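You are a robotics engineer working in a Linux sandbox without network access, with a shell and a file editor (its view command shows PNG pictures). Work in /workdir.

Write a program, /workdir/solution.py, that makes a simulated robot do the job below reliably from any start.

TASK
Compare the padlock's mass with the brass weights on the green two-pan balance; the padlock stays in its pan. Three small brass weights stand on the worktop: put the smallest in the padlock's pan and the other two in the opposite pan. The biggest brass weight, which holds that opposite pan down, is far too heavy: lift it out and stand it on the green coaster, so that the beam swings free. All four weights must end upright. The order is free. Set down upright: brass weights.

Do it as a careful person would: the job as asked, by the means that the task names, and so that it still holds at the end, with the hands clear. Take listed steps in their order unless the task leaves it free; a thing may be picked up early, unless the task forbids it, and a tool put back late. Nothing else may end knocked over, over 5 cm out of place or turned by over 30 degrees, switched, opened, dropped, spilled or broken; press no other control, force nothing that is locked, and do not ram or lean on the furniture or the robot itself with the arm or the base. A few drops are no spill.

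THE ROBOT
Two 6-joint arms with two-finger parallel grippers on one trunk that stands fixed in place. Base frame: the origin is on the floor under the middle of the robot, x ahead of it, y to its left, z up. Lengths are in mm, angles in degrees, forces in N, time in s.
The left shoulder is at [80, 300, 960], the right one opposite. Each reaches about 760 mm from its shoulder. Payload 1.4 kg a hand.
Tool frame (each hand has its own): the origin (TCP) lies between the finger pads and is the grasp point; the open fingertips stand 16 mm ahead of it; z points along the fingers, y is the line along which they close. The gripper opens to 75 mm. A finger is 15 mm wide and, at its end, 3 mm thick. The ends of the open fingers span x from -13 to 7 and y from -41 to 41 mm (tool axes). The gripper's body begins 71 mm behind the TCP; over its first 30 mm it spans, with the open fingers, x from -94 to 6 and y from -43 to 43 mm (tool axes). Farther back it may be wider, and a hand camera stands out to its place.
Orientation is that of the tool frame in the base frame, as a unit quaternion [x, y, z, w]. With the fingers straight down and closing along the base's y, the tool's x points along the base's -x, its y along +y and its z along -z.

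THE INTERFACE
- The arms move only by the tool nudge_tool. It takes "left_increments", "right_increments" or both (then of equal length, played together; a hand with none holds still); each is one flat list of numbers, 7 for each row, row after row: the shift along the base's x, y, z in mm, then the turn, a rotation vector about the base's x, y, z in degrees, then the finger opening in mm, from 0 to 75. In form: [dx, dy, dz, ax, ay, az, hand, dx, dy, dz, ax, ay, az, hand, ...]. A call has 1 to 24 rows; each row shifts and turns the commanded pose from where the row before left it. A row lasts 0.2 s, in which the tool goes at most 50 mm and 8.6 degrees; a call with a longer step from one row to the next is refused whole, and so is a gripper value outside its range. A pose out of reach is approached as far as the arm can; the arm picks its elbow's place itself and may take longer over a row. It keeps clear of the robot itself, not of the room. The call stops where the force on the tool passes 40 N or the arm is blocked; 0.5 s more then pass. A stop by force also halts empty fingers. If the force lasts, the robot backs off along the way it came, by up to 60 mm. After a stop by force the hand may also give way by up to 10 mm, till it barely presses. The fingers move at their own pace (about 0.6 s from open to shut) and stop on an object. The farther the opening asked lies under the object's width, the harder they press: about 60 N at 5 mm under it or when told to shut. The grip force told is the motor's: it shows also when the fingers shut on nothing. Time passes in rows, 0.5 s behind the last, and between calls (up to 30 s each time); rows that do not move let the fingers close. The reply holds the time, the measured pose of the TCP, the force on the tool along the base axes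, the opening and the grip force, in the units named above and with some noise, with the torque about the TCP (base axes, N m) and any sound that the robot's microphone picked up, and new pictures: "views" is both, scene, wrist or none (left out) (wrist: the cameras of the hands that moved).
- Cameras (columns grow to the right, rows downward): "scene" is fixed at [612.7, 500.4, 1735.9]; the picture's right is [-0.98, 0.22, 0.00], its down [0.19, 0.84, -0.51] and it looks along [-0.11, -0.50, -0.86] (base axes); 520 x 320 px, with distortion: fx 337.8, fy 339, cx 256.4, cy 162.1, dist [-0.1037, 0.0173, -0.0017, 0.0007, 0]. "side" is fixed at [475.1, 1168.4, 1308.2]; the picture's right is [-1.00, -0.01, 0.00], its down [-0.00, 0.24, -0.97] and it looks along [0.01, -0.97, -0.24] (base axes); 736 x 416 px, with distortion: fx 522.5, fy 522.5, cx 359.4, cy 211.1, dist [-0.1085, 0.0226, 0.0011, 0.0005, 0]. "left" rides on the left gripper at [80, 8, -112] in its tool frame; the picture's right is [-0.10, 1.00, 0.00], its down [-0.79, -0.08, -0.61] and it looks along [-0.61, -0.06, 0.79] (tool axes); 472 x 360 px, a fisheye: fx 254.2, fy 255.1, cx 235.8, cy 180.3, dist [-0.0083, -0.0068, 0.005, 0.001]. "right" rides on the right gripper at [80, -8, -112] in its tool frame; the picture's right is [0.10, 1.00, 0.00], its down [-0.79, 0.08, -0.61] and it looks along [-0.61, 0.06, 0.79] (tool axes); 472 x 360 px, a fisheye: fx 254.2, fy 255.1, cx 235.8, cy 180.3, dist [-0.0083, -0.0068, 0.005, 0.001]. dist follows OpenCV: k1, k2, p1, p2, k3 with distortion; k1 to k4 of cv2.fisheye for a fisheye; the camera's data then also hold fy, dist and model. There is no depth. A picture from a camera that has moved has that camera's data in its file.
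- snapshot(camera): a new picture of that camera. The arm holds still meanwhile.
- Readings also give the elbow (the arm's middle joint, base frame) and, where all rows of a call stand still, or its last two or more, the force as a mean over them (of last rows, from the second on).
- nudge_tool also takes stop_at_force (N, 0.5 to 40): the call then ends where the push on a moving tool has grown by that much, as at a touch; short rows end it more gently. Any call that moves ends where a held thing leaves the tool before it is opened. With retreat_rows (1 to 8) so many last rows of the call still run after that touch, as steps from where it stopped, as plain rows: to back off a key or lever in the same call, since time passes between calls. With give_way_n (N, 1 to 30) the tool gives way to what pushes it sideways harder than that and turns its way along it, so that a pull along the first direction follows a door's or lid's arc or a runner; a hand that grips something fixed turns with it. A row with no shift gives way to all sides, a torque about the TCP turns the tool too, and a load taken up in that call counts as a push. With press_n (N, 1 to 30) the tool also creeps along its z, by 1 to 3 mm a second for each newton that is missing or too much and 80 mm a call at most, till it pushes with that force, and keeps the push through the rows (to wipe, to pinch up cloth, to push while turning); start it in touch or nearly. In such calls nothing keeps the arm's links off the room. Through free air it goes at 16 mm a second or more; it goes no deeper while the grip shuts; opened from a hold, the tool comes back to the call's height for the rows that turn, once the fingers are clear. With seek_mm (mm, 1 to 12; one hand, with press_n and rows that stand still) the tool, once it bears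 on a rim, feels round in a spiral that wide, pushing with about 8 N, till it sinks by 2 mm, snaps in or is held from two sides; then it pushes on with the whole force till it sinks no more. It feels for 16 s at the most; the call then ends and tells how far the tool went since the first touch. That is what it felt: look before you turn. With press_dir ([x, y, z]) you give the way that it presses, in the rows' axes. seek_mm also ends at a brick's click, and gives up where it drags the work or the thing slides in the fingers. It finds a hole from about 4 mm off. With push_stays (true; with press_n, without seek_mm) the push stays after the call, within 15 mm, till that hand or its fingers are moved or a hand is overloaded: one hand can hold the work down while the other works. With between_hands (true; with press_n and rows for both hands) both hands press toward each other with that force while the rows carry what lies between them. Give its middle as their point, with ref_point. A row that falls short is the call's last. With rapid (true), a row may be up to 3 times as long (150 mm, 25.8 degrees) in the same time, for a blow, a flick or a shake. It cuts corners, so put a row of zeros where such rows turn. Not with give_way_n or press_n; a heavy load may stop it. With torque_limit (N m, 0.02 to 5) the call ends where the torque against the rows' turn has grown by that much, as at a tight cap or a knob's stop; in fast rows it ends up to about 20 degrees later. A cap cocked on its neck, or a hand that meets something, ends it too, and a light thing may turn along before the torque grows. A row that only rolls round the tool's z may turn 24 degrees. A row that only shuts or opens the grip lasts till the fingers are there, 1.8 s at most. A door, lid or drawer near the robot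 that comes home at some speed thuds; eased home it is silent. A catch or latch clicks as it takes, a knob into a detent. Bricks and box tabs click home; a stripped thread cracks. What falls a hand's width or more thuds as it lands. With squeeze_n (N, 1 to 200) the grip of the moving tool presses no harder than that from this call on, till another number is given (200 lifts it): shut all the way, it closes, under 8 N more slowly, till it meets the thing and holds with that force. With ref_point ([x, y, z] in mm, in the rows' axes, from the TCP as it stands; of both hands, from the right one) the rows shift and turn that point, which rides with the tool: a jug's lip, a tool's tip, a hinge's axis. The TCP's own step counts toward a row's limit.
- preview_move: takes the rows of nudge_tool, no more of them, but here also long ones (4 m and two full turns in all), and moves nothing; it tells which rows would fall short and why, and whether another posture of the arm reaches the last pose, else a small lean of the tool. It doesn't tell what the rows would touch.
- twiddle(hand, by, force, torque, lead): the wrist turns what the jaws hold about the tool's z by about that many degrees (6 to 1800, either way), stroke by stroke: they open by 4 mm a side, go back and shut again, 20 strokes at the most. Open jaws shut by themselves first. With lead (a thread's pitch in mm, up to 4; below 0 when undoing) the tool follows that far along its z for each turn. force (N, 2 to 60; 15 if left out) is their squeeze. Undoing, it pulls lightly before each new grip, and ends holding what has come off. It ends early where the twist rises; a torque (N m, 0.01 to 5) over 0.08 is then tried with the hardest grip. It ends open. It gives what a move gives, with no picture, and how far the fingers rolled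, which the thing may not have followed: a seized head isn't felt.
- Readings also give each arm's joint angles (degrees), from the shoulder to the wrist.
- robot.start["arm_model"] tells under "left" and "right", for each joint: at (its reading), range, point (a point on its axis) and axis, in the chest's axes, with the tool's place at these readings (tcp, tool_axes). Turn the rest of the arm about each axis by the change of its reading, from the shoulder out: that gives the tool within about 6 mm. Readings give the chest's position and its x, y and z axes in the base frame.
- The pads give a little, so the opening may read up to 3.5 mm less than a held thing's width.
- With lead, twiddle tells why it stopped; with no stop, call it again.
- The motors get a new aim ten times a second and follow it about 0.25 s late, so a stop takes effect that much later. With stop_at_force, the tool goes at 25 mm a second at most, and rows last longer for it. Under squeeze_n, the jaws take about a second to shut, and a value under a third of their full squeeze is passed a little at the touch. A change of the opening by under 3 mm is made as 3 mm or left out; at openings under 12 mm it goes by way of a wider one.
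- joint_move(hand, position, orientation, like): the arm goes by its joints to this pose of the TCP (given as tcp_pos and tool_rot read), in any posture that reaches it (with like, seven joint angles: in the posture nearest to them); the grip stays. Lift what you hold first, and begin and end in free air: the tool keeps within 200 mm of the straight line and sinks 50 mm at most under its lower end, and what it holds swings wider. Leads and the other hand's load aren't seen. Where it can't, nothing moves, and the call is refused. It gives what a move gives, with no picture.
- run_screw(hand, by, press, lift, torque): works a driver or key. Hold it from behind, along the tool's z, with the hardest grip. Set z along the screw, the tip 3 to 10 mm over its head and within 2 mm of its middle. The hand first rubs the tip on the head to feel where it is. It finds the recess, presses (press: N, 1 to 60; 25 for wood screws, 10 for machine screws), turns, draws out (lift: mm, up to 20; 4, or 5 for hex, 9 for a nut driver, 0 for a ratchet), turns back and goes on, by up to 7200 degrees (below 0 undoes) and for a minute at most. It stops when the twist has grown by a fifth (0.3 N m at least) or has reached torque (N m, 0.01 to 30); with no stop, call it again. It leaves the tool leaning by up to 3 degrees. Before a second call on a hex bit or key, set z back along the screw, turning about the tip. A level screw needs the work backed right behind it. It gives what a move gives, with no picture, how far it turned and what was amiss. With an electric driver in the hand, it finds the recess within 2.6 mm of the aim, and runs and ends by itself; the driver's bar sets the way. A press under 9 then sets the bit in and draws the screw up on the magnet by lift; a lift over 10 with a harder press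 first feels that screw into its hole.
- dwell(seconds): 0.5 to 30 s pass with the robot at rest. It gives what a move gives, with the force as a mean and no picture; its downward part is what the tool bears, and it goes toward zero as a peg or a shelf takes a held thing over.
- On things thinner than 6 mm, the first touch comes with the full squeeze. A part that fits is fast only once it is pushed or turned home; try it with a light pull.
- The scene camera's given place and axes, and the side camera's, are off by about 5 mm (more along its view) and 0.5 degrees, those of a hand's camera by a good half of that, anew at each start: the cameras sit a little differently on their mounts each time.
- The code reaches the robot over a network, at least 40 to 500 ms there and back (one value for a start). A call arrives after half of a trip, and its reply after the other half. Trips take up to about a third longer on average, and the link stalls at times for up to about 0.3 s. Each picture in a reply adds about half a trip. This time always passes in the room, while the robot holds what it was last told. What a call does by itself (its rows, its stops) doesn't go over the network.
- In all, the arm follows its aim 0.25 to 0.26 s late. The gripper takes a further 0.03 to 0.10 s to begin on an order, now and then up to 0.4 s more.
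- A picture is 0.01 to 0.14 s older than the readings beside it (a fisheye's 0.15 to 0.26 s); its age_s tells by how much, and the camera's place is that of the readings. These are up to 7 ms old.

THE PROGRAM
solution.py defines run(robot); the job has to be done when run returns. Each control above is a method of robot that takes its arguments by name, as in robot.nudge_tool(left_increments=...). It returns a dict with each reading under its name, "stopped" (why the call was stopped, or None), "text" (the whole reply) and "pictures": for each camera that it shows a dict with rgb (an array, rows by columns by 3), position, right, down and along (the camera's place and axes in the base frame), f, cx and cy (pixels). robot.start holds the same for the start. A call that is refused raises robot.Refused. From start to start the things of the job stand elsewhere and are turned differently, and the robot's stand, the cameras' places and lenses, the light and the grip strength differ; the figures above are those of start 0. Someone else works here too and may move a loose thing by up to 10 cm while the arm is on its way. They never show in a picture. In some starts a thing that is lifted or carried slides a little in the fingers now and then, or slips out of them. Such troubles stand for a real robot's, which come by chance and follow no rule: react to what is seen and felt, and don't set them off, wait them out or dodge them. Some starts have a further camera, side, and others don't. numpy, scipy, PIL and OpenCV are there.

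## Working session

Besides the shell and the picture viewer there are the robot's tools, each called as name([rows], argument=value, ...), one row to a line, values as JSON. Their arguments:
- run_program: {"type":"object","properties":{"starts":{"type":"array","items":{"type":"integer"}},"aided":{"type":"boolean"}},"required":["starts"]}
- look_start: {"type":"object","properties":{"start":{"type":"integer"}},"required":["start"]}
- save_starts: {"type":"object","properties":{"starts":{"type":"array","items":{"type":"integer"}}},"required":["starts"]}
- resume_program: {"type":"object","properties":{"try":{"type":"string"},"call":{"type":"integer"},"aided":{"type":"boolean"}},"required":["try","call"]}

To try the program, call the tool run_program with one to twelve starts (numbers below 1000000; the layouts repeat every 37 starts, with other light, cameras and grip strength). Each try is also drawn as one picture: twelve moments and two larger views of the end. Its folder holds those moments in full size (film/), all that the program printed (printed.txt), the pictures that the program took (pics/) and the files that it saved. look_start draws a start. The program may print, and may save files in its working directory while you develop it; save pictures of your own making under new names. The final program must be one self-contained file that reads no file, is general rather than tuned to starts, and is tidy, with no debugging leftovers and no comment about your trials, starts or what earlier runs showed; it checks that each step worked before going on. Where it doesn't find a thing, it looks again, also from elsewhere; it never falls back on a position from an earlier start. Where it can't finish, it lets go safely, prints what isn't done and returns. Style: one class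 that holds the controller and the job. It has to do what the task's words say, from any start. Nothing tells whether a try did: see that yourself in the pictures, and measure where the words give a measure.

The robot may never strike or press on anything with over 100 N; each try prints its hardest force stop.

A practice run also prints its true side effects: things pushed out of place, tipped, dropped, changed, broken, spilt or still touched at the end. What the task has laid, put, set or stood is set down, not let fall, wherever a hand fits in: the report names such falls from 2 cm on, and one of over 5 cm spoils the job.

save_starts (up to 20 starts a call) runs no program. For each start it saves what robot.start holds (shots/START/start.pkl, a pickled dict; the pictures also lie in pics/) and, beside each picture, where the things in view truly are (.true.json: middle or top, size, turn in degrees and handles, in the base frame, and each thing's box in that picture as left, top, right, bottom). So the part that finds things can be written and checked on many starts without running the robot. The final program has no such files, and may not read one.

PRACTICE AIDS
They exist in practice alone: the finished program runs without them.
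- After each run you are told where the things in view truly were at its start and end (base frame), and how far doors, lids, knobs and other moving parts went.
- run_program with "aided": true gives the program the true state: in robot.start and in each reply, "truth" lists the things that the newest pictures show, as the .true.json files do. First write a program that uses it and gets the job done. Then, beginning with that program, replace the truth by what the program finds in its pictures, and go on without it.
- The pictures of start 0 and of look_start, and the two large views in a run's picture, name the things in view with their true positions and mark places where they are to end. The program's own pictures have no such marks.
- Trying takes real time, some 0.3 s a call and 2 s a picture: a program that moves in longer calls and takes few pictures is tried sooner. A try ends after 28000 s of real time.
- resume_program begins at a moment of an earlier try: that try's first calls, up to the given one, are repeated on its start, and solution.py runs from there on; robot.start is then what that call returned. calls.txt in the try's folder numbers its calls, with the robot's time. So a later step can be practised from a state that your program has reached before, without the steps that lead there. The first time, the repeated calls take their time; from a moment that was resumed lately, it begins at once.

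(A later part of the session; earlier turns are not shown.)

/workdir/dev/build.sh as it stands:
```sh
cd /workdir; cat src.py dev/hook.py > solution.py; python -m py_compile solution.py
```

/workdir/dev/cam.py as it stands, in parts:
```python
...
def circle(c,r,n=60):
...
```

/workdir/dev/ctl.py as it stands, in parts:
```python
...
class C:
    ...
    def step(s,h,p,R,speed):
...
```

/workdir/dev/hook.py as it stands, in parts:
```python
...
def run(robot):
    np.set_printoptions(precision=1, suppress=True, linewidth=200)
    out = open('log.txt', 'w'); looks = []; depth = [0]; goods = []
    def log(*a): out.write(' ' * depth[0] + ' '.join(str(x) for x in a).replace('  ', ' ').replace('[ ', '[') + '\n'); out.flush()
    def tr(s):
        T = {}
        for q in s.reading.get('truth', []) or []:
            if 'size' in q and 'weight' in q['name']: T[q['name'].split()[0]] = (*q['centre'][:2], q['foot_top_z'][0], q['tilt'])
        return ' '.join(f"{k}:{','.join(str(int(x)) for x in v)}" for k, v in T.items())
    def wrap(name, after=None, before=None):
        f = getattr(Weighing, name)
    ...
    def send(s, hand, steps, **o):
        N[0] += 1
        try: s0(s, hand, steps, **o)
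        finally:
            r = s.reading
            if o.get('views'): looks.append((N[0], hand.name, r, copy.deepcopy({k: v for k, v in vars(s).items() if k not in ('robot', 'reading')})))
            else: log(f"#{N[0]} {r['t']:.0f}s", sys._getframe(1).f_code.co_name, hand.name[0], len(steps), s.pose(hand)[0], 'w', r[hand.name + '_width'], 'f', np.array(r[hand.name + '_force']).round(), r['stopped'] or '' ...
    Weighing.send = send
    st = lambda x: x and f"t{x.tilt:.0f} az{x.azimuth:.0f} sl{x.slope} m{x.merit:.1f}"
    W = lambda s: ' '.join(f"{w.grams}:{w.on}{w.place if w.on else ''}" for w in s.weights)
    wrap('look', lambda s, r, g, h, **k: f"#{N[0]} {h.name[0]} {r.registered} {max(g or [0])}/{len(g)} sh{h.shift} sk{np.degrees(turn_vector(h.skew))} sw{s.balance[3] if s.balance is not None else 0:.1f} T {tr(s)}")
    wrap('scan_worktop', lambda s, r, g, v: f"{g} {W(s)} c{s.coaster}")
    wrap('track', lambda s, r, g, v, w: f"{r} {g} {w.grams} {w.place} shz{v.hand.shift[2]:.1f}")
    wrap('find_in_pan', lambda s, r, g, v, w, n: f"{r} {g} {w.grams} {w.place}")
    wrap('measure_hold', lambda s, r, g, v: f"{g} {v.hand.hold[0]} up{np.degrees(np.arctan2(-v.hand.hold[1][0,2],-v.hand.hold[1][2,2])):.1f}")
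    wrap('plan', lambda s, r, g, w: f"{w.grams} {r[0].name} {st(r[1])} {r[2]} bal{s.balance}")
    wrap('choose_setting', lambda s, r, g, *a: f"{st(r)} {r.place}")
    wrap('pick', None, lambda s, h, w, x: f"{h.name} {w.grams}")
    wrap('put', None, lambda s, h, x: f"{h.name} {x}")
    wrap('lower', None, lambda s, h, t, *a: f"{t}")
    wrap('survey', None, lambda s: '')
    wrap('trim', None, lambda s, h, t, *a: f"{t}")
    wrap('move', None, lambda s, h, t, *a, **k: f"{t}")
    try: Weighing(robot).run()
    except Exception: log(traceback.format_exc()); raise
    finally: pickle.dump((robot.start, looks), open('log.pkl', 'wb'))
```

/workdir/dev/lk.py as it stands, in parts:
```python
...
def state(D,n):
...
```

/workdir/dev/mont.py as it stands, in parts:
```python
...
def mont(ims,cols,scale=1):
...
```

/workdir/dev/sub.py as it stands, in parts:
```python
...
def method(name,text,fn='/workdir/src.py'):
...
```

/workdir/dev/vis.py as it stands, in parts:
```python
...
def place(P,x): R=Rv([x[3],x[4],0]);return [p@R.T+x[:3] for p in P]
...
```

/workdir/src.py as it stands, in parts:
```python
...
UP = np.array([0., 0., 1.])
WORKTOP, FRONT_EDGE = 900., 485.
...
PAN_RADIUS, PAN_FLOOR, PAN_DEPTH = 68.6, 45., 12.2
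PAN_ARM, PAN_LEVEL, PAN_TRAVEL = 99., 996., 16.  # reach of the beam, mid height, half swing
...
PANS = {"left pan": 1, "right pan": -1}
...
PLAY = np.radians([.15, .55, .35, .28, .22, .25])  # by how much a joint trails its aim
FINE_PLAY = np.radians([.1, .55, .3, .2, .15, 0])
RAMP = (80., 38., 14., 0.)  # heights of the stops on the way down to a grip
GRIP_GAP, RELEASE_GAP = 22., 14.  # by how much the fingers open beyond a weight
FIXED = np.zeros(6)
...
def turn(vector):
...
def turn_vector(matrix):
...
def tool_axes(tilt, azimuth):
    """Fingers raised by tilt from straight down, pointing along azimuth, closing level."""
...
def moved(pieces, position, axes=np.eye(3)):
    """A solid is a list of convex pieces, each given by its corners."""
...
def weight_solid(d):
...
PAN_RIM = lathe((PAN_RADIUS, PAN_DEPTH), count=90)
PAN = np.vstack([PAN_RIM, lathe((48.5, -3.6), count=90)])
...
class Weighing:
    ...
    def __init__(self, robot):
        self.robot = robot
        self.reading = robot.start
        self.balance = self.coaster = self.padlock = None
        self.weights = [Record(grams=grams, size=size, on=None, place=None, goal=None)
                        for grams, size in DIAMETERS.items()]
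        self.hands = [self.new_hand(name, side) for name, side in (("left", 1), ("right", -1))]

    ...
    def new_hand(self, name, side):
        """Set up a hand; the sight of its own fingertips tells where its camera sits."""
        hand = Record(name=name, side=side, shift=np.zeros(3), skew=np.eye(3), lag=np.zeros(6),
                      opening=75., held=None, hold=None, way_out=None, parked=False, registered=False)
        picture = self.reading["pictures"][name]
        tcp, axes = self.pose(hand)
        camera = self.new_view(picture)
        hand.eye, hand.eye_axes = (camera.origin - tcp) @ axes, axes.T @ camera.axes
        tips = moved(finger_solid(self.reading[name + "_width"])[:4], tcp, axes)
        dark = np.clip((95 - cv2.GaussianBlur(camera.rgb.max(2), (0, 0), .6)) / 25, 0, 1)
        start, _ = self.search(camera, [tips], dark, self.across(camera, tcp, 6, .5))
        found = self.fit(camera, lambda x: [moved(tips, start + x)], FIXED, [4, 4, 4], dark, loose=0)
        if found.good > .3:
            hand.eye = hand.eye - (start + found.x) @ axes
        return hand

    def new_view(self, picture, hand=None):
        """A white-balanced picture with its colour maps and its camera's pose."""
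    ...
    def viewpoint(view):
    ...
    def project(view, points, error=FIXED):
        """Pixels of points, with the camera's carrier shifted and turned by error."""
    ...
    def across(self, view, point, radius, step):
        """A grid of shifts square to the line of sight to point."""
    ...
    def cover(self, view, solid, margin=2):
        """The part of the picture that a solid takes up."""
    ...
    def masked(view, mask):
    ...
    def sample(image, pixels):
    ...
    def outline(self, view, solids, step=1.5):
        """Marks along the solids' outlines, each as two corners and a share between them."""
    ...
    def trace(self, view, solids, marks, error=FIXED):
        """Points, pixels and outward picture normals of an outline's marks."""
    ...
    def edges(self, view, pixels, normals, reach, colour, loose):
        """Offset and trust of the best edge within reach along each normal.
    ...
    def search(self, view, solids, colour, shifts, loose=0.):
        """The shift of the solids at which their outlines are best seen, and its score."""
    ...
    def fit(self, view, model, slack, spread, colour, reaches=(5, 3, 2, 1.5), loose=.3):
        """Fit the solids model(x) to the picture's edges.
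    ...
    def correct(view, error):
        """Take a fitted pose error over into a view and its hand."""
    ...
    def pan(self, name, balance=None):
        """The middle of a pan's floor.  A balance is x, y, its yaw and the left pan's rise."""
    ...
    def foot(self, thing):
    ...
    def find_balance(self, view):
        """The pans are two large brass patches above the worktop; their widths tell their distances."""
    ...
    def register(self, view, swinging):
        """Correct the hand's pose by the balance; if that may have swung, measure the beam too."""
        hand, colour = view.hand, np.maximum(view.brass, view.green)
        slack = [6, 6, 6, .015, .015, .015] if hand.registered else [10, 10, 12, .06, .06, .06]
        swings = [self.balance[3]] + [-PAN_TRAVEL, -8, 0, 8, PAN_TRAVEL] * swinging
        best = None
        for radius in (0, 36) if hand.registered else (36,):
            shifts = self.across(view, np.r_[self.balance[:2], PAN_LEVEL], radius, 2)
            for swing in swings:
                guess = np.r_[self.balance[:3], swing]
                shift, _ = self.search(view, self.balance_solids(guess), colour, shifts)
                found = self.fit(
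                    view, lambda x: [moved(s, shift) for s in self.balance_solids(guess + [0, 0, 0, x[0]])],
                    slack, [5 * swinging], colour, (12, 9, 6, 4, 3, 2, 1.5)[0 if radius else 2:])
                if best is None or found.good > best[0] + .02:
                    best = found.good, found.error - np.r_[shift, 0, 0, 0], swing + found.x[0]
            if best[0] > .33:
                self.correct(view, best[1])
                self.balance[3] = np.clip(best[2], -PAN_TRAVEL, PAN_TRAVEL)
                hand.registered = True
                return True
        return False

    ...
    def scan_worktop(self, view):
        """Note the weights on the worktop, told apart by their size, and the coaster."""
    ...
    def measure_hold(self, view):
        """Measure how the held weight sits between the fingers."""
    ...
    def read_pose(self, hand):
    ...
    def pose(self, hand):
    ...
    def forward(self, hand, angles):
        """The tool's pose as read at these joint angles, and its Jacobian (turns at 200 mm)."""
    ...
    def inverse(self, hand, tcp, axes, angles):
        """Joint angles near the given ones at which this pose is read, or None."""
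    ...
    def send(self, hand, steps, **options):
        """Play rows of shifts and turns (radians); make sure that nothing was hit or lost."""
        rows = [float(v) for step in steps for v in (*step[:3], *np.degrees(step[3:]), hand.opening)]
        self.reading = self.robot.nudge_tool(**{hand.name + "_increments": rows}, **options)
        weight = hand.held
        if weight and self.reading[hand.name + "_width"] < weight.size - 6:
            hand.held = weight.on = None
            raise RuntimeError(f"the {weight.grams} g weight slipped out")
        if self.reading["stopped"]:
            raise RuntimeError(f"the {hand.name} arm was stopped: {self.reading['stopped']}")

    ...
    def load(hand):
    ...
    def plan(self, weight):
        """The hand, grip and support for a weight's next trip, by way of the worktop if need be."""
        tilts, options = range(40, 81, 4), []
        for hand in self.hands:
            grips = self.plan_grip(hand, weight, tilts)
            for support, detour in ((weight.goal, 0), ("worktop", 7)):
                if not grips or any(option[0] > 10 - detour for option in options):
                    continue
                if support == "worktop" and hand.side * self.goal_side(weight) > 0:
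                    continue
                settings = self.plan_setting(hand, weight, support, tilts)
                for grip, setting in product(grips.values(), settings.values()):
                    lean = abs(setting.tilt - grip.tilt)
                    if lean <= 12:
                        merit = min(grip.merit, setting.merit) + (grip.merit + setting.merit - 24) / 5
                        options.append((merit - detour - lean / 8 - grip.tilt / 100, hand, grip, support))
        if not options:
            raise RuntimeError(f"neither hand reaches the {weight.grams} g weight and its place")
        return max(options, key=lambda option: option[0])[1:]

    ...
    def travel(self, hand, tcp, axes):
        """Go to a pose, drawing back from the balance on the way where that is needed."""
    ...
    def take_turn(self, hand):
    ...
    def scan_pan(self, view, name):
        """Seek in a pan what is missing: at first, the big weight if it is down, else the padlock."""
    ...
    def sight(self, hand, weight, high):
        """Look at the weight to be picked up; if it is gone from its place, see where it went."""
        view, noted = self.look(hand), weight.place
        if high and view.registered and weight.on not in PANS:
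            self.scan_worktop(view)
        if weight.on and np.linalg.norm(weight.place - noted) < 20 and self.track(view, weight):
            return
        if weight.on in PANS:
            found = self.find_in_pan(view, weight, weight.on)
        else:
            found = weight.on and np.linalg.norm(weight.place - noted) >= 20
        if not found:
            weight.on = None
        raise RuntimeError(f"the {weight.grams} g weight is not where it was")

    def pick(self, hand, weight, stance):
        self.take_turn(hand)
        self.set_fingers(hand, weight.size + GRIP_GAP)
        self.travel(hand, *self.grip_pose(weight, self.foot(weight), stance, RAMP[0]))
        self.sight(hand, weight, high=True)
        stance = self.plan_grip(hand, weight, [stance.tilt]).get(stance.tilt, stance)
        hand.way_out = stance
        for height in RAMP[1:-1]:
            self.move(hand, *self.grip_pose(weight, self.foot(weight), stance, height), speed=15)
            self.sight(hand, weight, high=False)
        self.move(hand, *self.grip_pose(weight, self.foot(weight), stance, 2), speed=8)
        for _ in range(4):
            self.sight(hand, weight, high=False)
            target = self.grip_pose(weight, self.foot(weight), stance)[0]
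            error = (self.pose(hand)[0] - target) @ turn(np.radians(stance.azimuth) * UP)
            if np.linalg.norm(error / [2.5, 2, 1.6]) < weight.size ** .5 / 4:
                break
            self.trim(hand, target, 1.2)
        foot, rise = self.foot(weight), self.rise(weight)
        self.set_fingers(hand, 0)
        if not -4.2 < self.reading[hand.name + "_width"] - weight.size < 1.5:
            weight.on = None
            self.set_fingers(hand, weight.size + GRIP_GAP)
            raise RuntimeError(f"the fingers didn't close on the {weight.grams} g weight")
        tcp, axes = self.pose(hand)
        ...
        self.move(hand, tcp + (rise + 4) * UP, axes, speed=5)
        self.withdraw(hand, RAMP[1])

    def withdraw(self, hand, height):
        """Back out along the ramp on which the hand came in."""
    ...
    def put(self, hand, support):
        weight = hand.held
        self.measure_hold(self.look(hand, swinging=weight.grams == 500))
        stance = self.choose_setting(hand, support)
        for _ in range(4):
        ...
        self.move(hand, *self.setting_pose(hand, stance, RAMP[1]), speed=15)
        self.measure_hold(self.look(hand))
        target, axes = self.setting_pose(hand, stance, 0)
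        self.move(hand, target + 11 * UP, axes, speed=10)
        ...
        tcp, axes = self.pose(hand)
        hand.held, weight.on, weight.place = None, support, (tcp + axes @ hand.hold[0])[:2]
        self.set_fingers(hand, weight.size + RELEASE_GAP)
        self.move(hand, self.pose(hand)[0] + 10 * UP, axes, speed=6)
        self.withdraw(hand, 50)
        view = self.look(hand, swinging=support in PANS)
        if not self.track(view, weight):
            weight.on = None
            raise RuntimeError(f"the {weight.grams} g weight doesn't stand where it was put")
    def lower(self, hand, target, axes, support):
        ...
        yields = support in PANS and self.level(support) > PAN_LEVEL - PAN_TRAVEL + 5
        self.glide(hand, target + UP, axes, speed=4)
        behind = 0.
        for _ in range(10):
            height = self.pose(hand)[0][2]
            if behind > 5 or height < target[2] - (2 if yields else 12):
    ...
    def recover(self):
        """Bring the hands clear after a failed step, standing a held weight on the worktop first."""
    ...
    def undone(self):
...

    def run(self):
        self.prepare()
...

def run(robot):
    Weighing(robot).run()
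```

```bash
cd /workdir; cat > dev/t1.py <<'EOF'
import sys;sys.path.insert(0,'dev');from lk import *
D=load('008_start2');ims=[]
for n in (52,56,69,77,44,19):
    j,h=state(D,n);v=j.new_view(j.reading['pictures'][h.name],h);w=j.weights[0];foot=j.foot(w);solid=weight_solid(w.size)
    shift,_=j.search(v,[moved(solid,foot)],v.brass,j.across(v,foot,9,.75),.3)
    f=j.fit(v,lambda x:[moved(solid,foot+shift+x)],[0,0,0,.005,.005,.005],[6,6,6],v.brass,(3,3,2,1.5),.3)
    print(n,f.good,f.shown,shift+f.x)
    j.correct(v,f.error)
    sol=moved(solid,foot+shift+f.x)
    c=j.project(v,foot+shift+f.x+25*UP);c=np.array([472,360])-c
    x0=int(np.clip(c[0]-80,0,312));y0=int(np.clip(c[1]-75,0,210))
    ims.append(pic(j,v,[sol],3,(x0,y0,x0+160,y0+150)))
cv2.imwrite('dev/m.png',mont(ims,3))
EOF
python dev/t1.py
```

```text
52 0.5367717 1.0 [-3.  -4.6  4.1]
56 0.485998 1.0 [ 1.4 -0.4 -0.2]
69 0.49750656 1.0 [1.7 2.1 0.4]
77 0.64346385 1.0 [-0.6 -0.7  1.1]
44 0.46390668 0.73365825 [ 0.4 -1.8 -4.3]
19 0.3810734 1.0 [ 1.  -2.4  0.4]
```

View /workdir/dev/m.png

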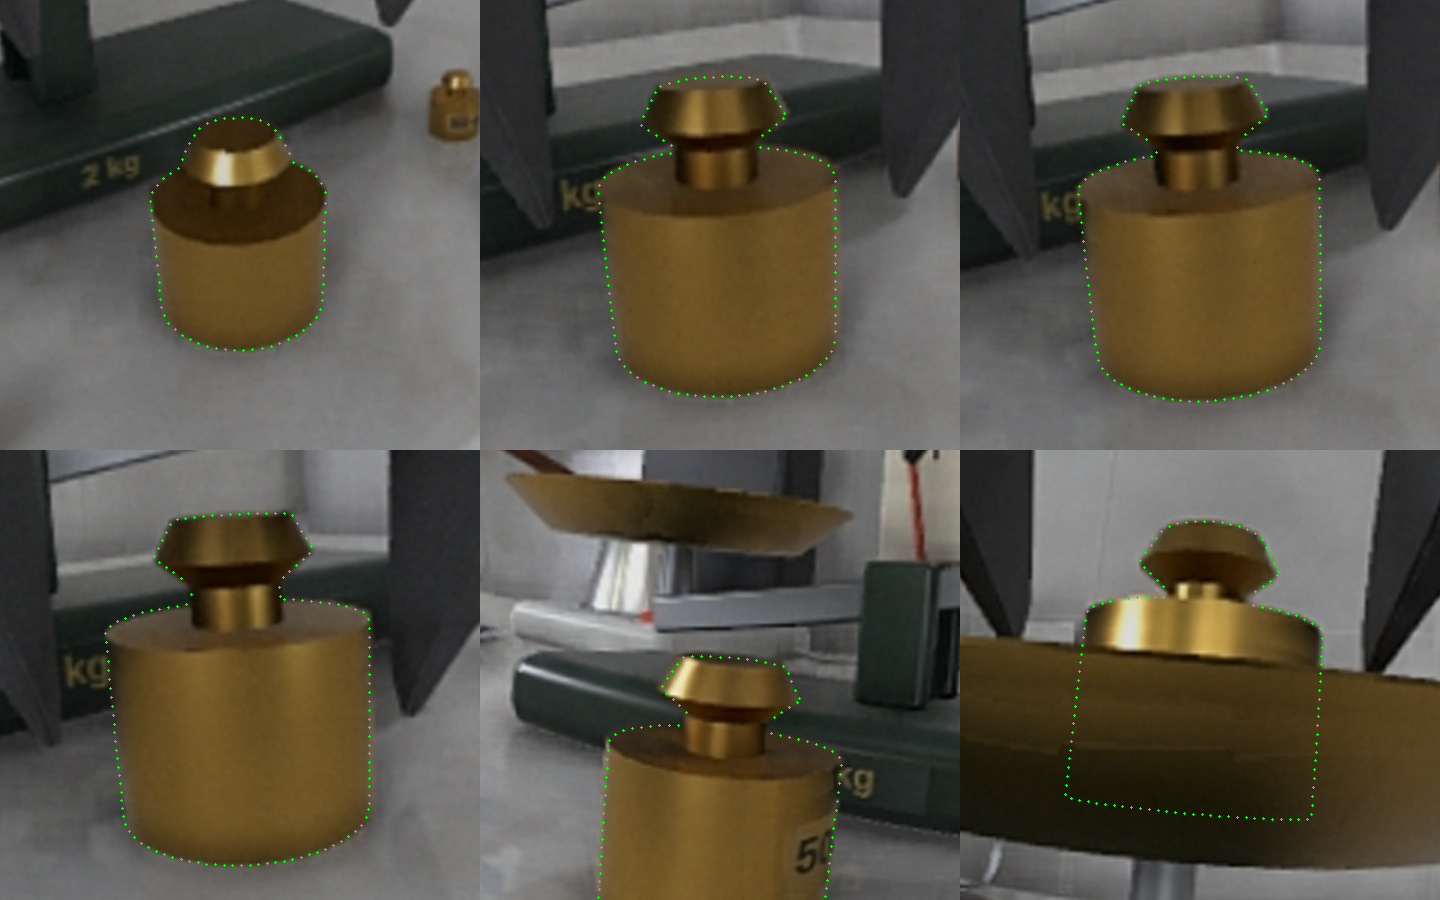

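```bash
cd /workdir; cat > dev/t1.py <<'EOF'
import sys;sys.path.insert(0,'dev');from lk import *
D=load('008_start2');ims=[]
for n in (52,56,69,44):
    j,h=state(D,n);v=j.new_view(j.reading['pictures'][h.name],h);w=j.weights[0];foot=j.foot(w);solid=weight_solid(w.size)
    shift,_=j.search(v,[moved(solid,foot)],v.brass,j.across(v,foot,9,.75),.3)
    f=j.fit(v,lambda x:[moved(solid,foot+shift+x)],[0,0,0,.005,.005,.005],[6,6,6],v.brass,(3,3,2,1.5),.3)
    j.correct(v,f.error)
    sol=moved(solid,foot+shift+f.x)
    _,px,nm=j.trace(v,[sol],j.outline(v,[sol]));off,tr=j.edges(v,px,nm,1.5,v.brass,.3)
    print(n,f.good,'trust',tr.mean(),'inl',(abs(off)<.8).mean(),'t>.2',((tr>.2)&(abs(off)<1)).mean())
    S=4;im=cv2.resize(np.clip(np.hstack([v.rgb[:,:,::-1]]),0,255).astype(np.uint8),None,fx=S,fy=S,interpolation=cv2.INTER_CUBIC)
    ib=cv2.resize((np.dstack([v.brass]*3)*255).astype(np.uint8),None,fx=S,fy=S,interpolation=cv2.INTER_CUBIC)
    for I in (im,ib):
        for p,o,t,m in zip(px,off,tr,nm):
            cv2.circle(I,tuple(((p+o*m+.5)*S).astype(int)),2,(255*int(abs(o)>.8),int(255*t),int(255*(1-t))),-1)
    c=j.project(v,foot+shift+f.x+25*UP)
    x0=int(np.clip(c[0]-48,0,376));y0=int(np.clip(c[1]-55,0,250))
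    ims.append(np.vstack([I[y0*S:(y0+110)*S,x0*S:(x0+96)*S][::-1,::-1] for I in (im,ib)]))
cv2.imwrite('dev/m.png',mont(ims,4))
EOF
python dev/t1.py
```

```text
52 0.5367717 trust 0.65127665 inl 0.6756756756756757 t>.2 0.7094594594594594
56 0.485998 trust 0.574985 inl 0.6130434782608696 t>.2 0.6391304347826087
69 0.49750656 trust 0.55568045 inl 0.8205128205128205 t>.2 0.8290598290598291
44 0.46390668 trust 0.39465708 inl 0.4908256880733945 t>.2 0.48623853211009177
```

View /workdir/dev/m.png

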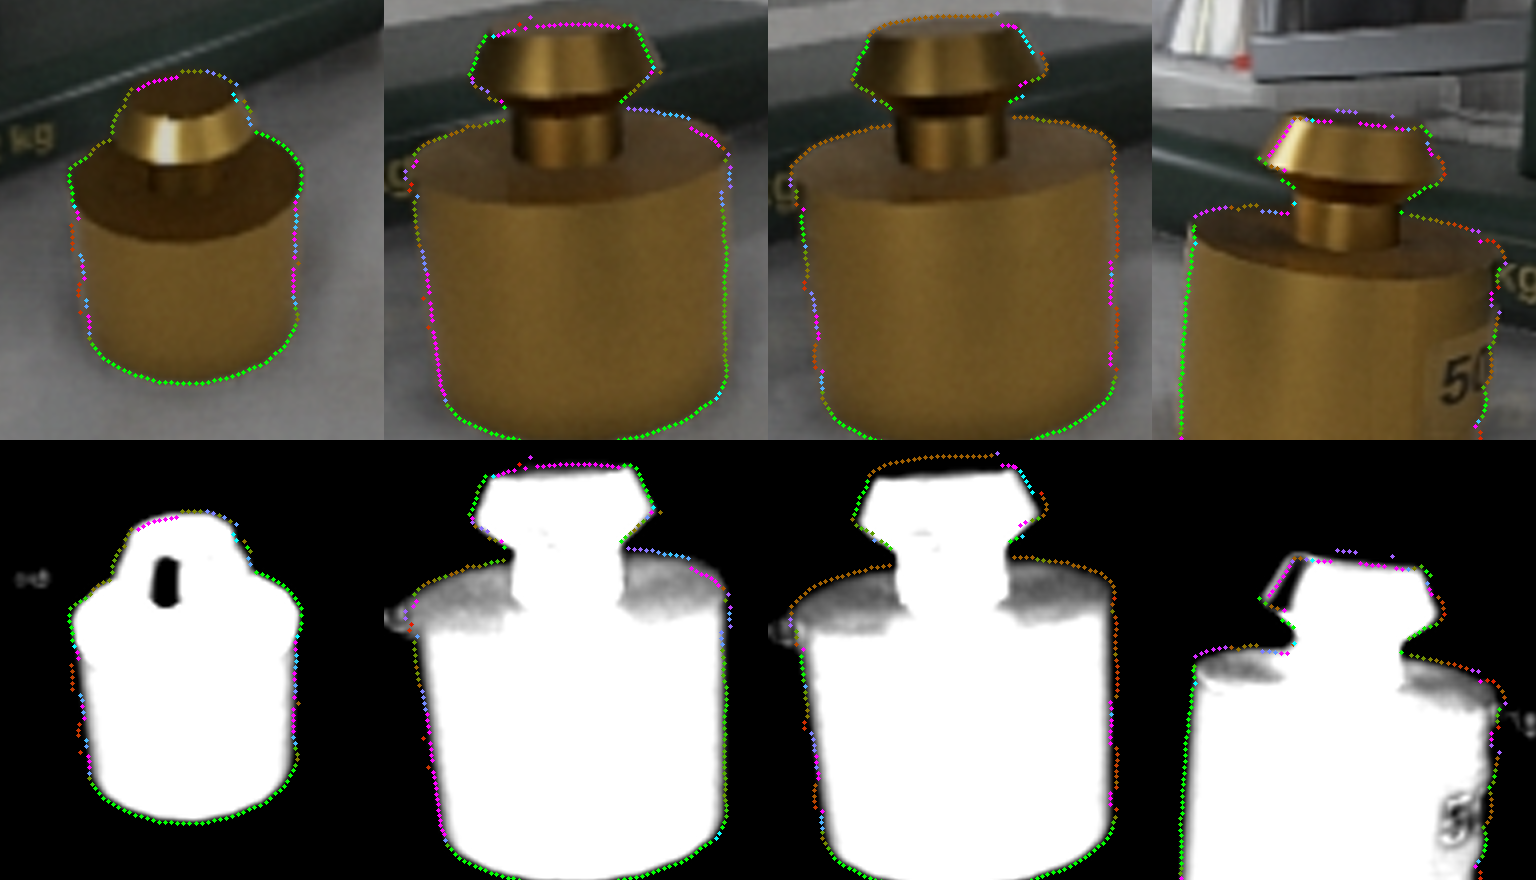

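```bash
cd /workdir; cp src.py dev/src_v1.py; cat > dev/e1.py <<'EOF'
import sys;sys.path.insert(0,'dev');from sub import *
sub('RAMP = (80.,','STIFFNESS = np.array([80, 80, 80, 40, 10, 10]) * 1e3  # of the joints, in N mm a radian\nRAMP = (80.,',
 'on=None, place=None, goal=None)','on=None, place=None, goal=None, failures=0)',
 'lag=np.zeros(6),\n                      opening=75., held=None,','lag=np.zeros(6),\n                      burden=0., opening=75., held=None,',
 'slack = [6, 6, 6, .015, .015, .015] if hand.registered','slack = [3, 3, 3, .005, .005, .005] if hand.registered',
 '''            hand.held = weight.on = None
''','''            hand.held, hand.burden, weight.on = None, 0., None
''')
method('look','''
    def glance(self, hand):
        """A picture from a hand at rest."""
        self.send(hand, [np.zeros(6)], views="wrist")
        return self.new_view(self.reading["pictures"][hand.name], hand)

    def look(self, hand, swinging=False):
        """A picture from a hand that is high enough to see the balance, registered on that."""
        view = self.glance(hand)
        if self.balance is None:
            self.find_balance(view)
        view.registered = self.balance is not None and self.register(view, swinging)
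        return view
''')
method('track','''
    def brassiness(self, view, solid):
        """By how much more a solid's part of the picture is brass than its surroundings."""
        inside = self.cover(view, solid, 0) * view.free
        around = (self.cover(view, solid, 5) - self.cover(view, solid, 1)) * view.free
        return (view.brass * (inside / (inside.sum() + 1) - around / (around.sum() + 1))).sum()

    def track(self, view, weight):
        """Measure a weight near its noted place: whether it stands there, or None if that is hidden.

        The known height of its support tells the hand's height.
        """
        eye, foot, loose = self.viewpoint(view), self.foot(weight), .3
        solid = moved(weight_solid(weight.size), foot)
        if weight.on in PANS:
            middle, loose = self.pan(weight.on), .6
            wall = self.cover(view, [PAN + middle])
            if eye[2] > middle[2] + PAN_DEPTH:
                wall = wall * (1 - self.cover(view, [PAN_RIM + middle], margin=0))
                wall = wall * self.cover(view, [PAN[PAN @ (foot - eye) < 0] + middle])
            view = self.masked(view, 1 - wall)
        pixels = self.trace(view, [solid], self.outline(view, [solid]))[1]
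        if eye[2] < WORKTOP + 4 or self.sample(view.free, pixels).mean() < .4:
            return None
        shift, _ = self.search(view, [solid], view.brass, self.across(view, foot, 9, .75), loose)
        found = self.fit(view, lambda x: [moved(solid, shift + x)], FIXED, [6, 6, 6], view.brass,
                         (3, 3, 2, 1.5), loose)
        shift = shift + found.x
        good = max(found.good, self.brassiness(view, moved(solid, shift)) - .25)
        if good < .45 or abs(shift[2]) > 8 or np.linalg.norm(shift) > 18:
            return False
        self.correct(view, np.r_[-shift[2] * UP, 0, 0, 0])
        weight.place = weight.place + shift[:2]
        return True
''')
method('glide','''
    def aim(self, hand, angles, lag, burden):
        """The pose to command for these joint angles, with burden newtons hanging on the tool."""
        sag = self.forward(hand, angles)[2][2] * burden / STIFFNESS
        return self.forward(hand, angles + lag + sag)[:2]

    def glide(self, hand, tcp, axes, speed, bearing=True):
        """One straight, eased move in which each joint's aim leads by its play and its sag."""
        start, start_axes = self.read_pose(hand)
        shift, swing = tcp - hand.shift - start, turn_vector(axes @ hand.skew.T @ start_axes.T)
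        added = (hand.held.grams * .00981 if hand.held and bearing else 0) - hand.burden
        length = np.linalg.norm(shift) + 5 * abs(added)
        count = int(np.clip(np.ceil(1.5 * max(length / speed, np.linalg.norm(swing) / .1)), 1, 22))
        first = angles = self.angles(hand)
        lag, steps = hand.lag, []
        aim = self.aim(hand, angles, lag, hand.burden)
        for share in (1 - np.cos(np.pi * np.arange(1, count + 1) / count)) / 2:
            ahead = self.inverse(hand, start + share * shift, turn(share * swing) @ start_axes, angles)
            if ahead is None:
                raise RuntimeError(f"a pose is out of the {hand.name} arm's reach")
            lag, angles = np.clip(lag + 4 * (ahead - angles), -PLAY, PLAY), ahead
            before, aim = aim, self.aim(hand, angles, lag, hand.burden + share * added)
            steps.append(np.r_[aim[0] - before[0], turn_vector(aim[1] @ before[1].T)])
        hand.parked, hand.lag, hand.burden = False, lag, hand.burden + added
        self.send(hand, steps + [np.zeros(6)] * 2)
        got = self.angles(hand)
        rest = np.clip(lag + angles - got, -PLAY, PLAY)
        dragged = (abs(got - first) > np.radians(.15)) & ((got - first) * lag > 0)
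        hand.lag = np.where(dragged, np.sign(lag) * np.maximum(abs(lag), abs(rest)), rest)
''')
sub('''                    if lean <= 12:
                        merit = min(grip.merit, setting.merit) + (grip.merit + setting.merit - 24) / 5
                        options.append((merit - detour - lean / 8 - grip.tilt / 100, hand, grip, support))
''','''                    if lean <= 12:
                        merit = min(grip.merit, setting.merit) + (grip.merit + setting.merit - 24) / 5
                        blind = max(0, grip.tilt - 56) / 4 * (weight.on not in PANS)
                        options.append((merit - detour - blind - lean / 8 - grip.tilt / 100, hand, grip, support))
''')
method('missing','''
    def missing(self, weights):
        """What is still to be found in order to move these weights."""
        names = [name for name in ("balance", "coaster", "padlock") if getattr(self, name) is None]
        return names + [f"{weight.grams} g weight" for weight in weights if weight.on is None]
''')
method('survey','''
    def survey(self, weight):
        """Look over the worktop with both hands, and from further places while something is missing."""
        for lookouts in LOOKOUTS:
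            for hand in self.hands:
                self.take_turn(hand)
                for x, y, z, tilt, azimuth in lookouts:
                    self.travel(hand, np.array([x, y * hand.side, z], float), tool_axes(tilt, azimuth * hand.side))
                    view = self.look(hand, swinging=tilt > 40)
                    if view.registered:
                        self.scan_worktop(view)
                        if tilt > 40:
                            self.scan_pan(view, hand.name + " pan")
                wanted = self.weights if lookouts is LOOKOUTS[0] and hand is self.hands[0] else [weight]
                if not self.missing(wanted) and all(h.registered for h in self.hands):
                    return
        raise RuntimeError("not found: " + ", ".join(self.missing([weight]) or ["the balance from both hands"]))
''')
sub('GRIP_GAP, RELEASE_GAP =','''LOOKOUTS = [[(480, 160, 1110, 50, -15), (465, 180, 1070, 30, -10)],  # x, y, z, tilt, azimuth (left hand)
            [(520, 60, 1120, 50, -5), (470, 40, 1050, 30, -20)],
            [(540, 300, 1110, 50, -35), (500, 330, 1040, 35, -15)]]
GRIP_GAP, RELEASE_GAP =''')
sub('''        view, noted = self.look(hand), weight.place
        if high and view.registered and weight.on not in PANS:
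            self.scan_worktop(view)
        if weight.on and np.linalg.norm(weight.place - noted) < 20 and self.track(view, weight):
''','''        view, noted = self.look(hand) if high else self.glance(hand), weight.place
        if high and view.registered and weight.on not in PANS:
            self.scan_worktop(view)
        if weight.on and np.linalg.norm(weight.place - noted) < 20 and self.track(view, weight) is not False:
''',
'''        self.measure_hold(self.look(hand, swinging=weight.grams == 500))
''','''        self.measure_hold(self.look(hand, True) if self.pose(hand)[0][2] > PAN_LEVEL else self.glance(hand))
''',
'''        self.measure_hold(self.look(hand))
''','''        self.measure_hold(self.look(hand) if support in PANS else self.glance(hand))
''',
'''        self.withdraw(hand, 50)
        view = self.look(hand, swinging=support in PANS)
        if not self.track(view, weight):
''','''        self.withdraw(hand, RAMP[1])
        if self.track(self.look(hand, True) if support in PANS else self.glance(hand), weight) is False:
''',
'''        self.glide(hand, target + UP, axes, speed=4)
''','''        self.glide(hand, target + UP, axes, speed=4)
        if not yields:
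            self.glide(hand, *self.pose(hand), speed=4, bearing=False)
''',
'''        hand.held, weight.on, weight.place = None, support, (tcp + axes @ hand.hold[0])[:2]
''','''        weight.on, weight.place = support, (tcp + axes @ hand.hold[0])[:2]
        hand.held, hand.burden = None, 0.
''')
s=open('src.py').read()
a=s.index('    def run(self):');b=s.index('def run(robot)')
s=s[:a]+'''    def carry(self, weight):
        """Take a weight to its place, or as far toward it as one hand can."""
        self.recover()
        if self.missing([weight]):
            self.survey(weight)
        opposite, = set(PANS) - {self.padlock.on}
        for each in self.weights:
            each.goal = {500: "coaster", 20: self.padlock.on}.get(each.grams, opposite)
        if weight.on != weight.goal:
            hand, grip, support = self.plan(weight)
            self.pick(hand, weight, grip)
            self.put(hand, support)

    def attempt(self, step, *arguments):
        try:
            step(*arguments)
        except (RuntimeError, self.robot.Refused) as trouble:
            print(f"Trouble: {trouble}.")
            return False
        return True

    def run(self):
        self.attempt(self.prepare)
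        while any(weight.failures < 6 for weight in self.undone()):
            weight = min(self.undone(), key=lambda w: w.failures // 3)
            weight.failures += not self.attempt(self.carry, weight)
        self.attempt(self.recover)
        for hand in self.hands:
            self.attempt(self.park, hand)
        for weight in self.undone():
            print(f"Not done: the {weight.grams} g weight is not in its place.")


'''+s[b:]
open('src.py','w').write(s)
sub('''            r = s.reading
''','''            r = s.reading; sends.append((N[0], hand.name, np.array(steps), {k: v for k, v in r.items() if k not in ('pictures', 'truth')}, hand.held and hand.held.grams, hand.burden, hand.lag.copy(), sys._getframe(1).f_code.co_name))
''','looks = []; depth','looks = []; sends = []; depth',
"pickle.dump((robot.start, looks), open('log.pkl', 'wb'))","pickle.dump((robot.start, looks), open('log.pkl', 'wb')); pickle.dump((robot.start['arm_model'], robot.start['chest position'], sends), open('sends.pkl', 'wb'))",
"wrap('look', lambda s, r, g, h, **k:","wrap('glance', lambda s, r, g, h: f\"#{N[0]} {h.name[0]} T {tr(s)}\")\n    wrap('look', lambda s, r, g, h, *a, **k:",
" sw{s.balance[3] if s.balance is not None else 0:.1f} T {tr(s)}"," sw{s.balance[3] if s.balance is not None else 0:.1f}",
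"wrap('survey', None, lambda s: '')","wrap('survey', None, lambda s, w: w.grams)",
fn='dev/hook.py')
EOF
python dev/e1.py && sh dev/build.sh; grep -n "stopped\|sound" dev/hook.py | cut -c1-200; python - <<'EOF'
import pickle
s,L=pickle.load(open('/workdir/runs/008_start2/log.pkl','rb'))
print(L[3][2]['text']);print(L[3][2].keys())
EOF
```

```text
39:            else: log(f"#{N[0]} {r['t']:.0f}s", sys._getframe(1).f_code.co_name, hand.name[0], len(steps), s.pose(hand)[0], 'w', r[hand.name + '_width'], 'f', np.array(r[hand.name + '_force']).roun
t: 26.1
left_tcp_pos: [378.0, 345.5, 1048.3]
left_tool_rot: [-0.089, 0.948, 0.01, 0.305]
left_force: [2.6, -0.6, 1.3]
left_mean force: [2.09, -0.39, 1.5]
left_torque: [-0.03, 0.0, 0.1]
left_width: 74.9
left_finger_force: 0.0
left_joint angles: [-9.0, -10.9, 0.0, 103.2, 52.1, 88.9, 2.0]
left_elbow: [30.7, 294.9, 1219.0]
right_tcp_pos: [477.9, -186.9, 1059.5]
right_tool_rot: [-0.097, 0.964, 0.027, 0.245]
right_force: [-5.9, -1.5, -2.7]
right_mean force: [-5.13, -0.85, -3.52]
right_torque: [0.05, -0.07, 0.01]
right_width: 74.9
right_finger_force: 0.0
right_joint angles: [15.4, 22.4, 0.0, 61.1, 68.1, 91.7, 3.6]
right_elbow: [176.1, -267.7, 1204.1]
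right joints allow a turn about the tool's z of: [110.0, -120.0]
chest position: [-0.0, 0.1, 960.0]
chest axes: [[1.0, 0.0, 0.0], [0.0, 1.0, 0.0], [0.0, 0.0, 1.0]]
dict_keys(['stopped', 'text', 't', 'left_tcp_pos', 'left_tool_rot', 'left_force', 'left_mean force', 'left_torque', 'left_width', 'left_finger_force', 'left_joint angles', 'left_elbow', 'right_tcp_pos', 'right_tool_rot', 'right_force', 'right_mean force', 'right_torque', 'right_width', 'right_finger_force', 'right_joint angles', 'right_elbow', "right joints allow a turn about the tool's z of", 'chest position', 'chest axes', 'truth', 'pictures'])
```

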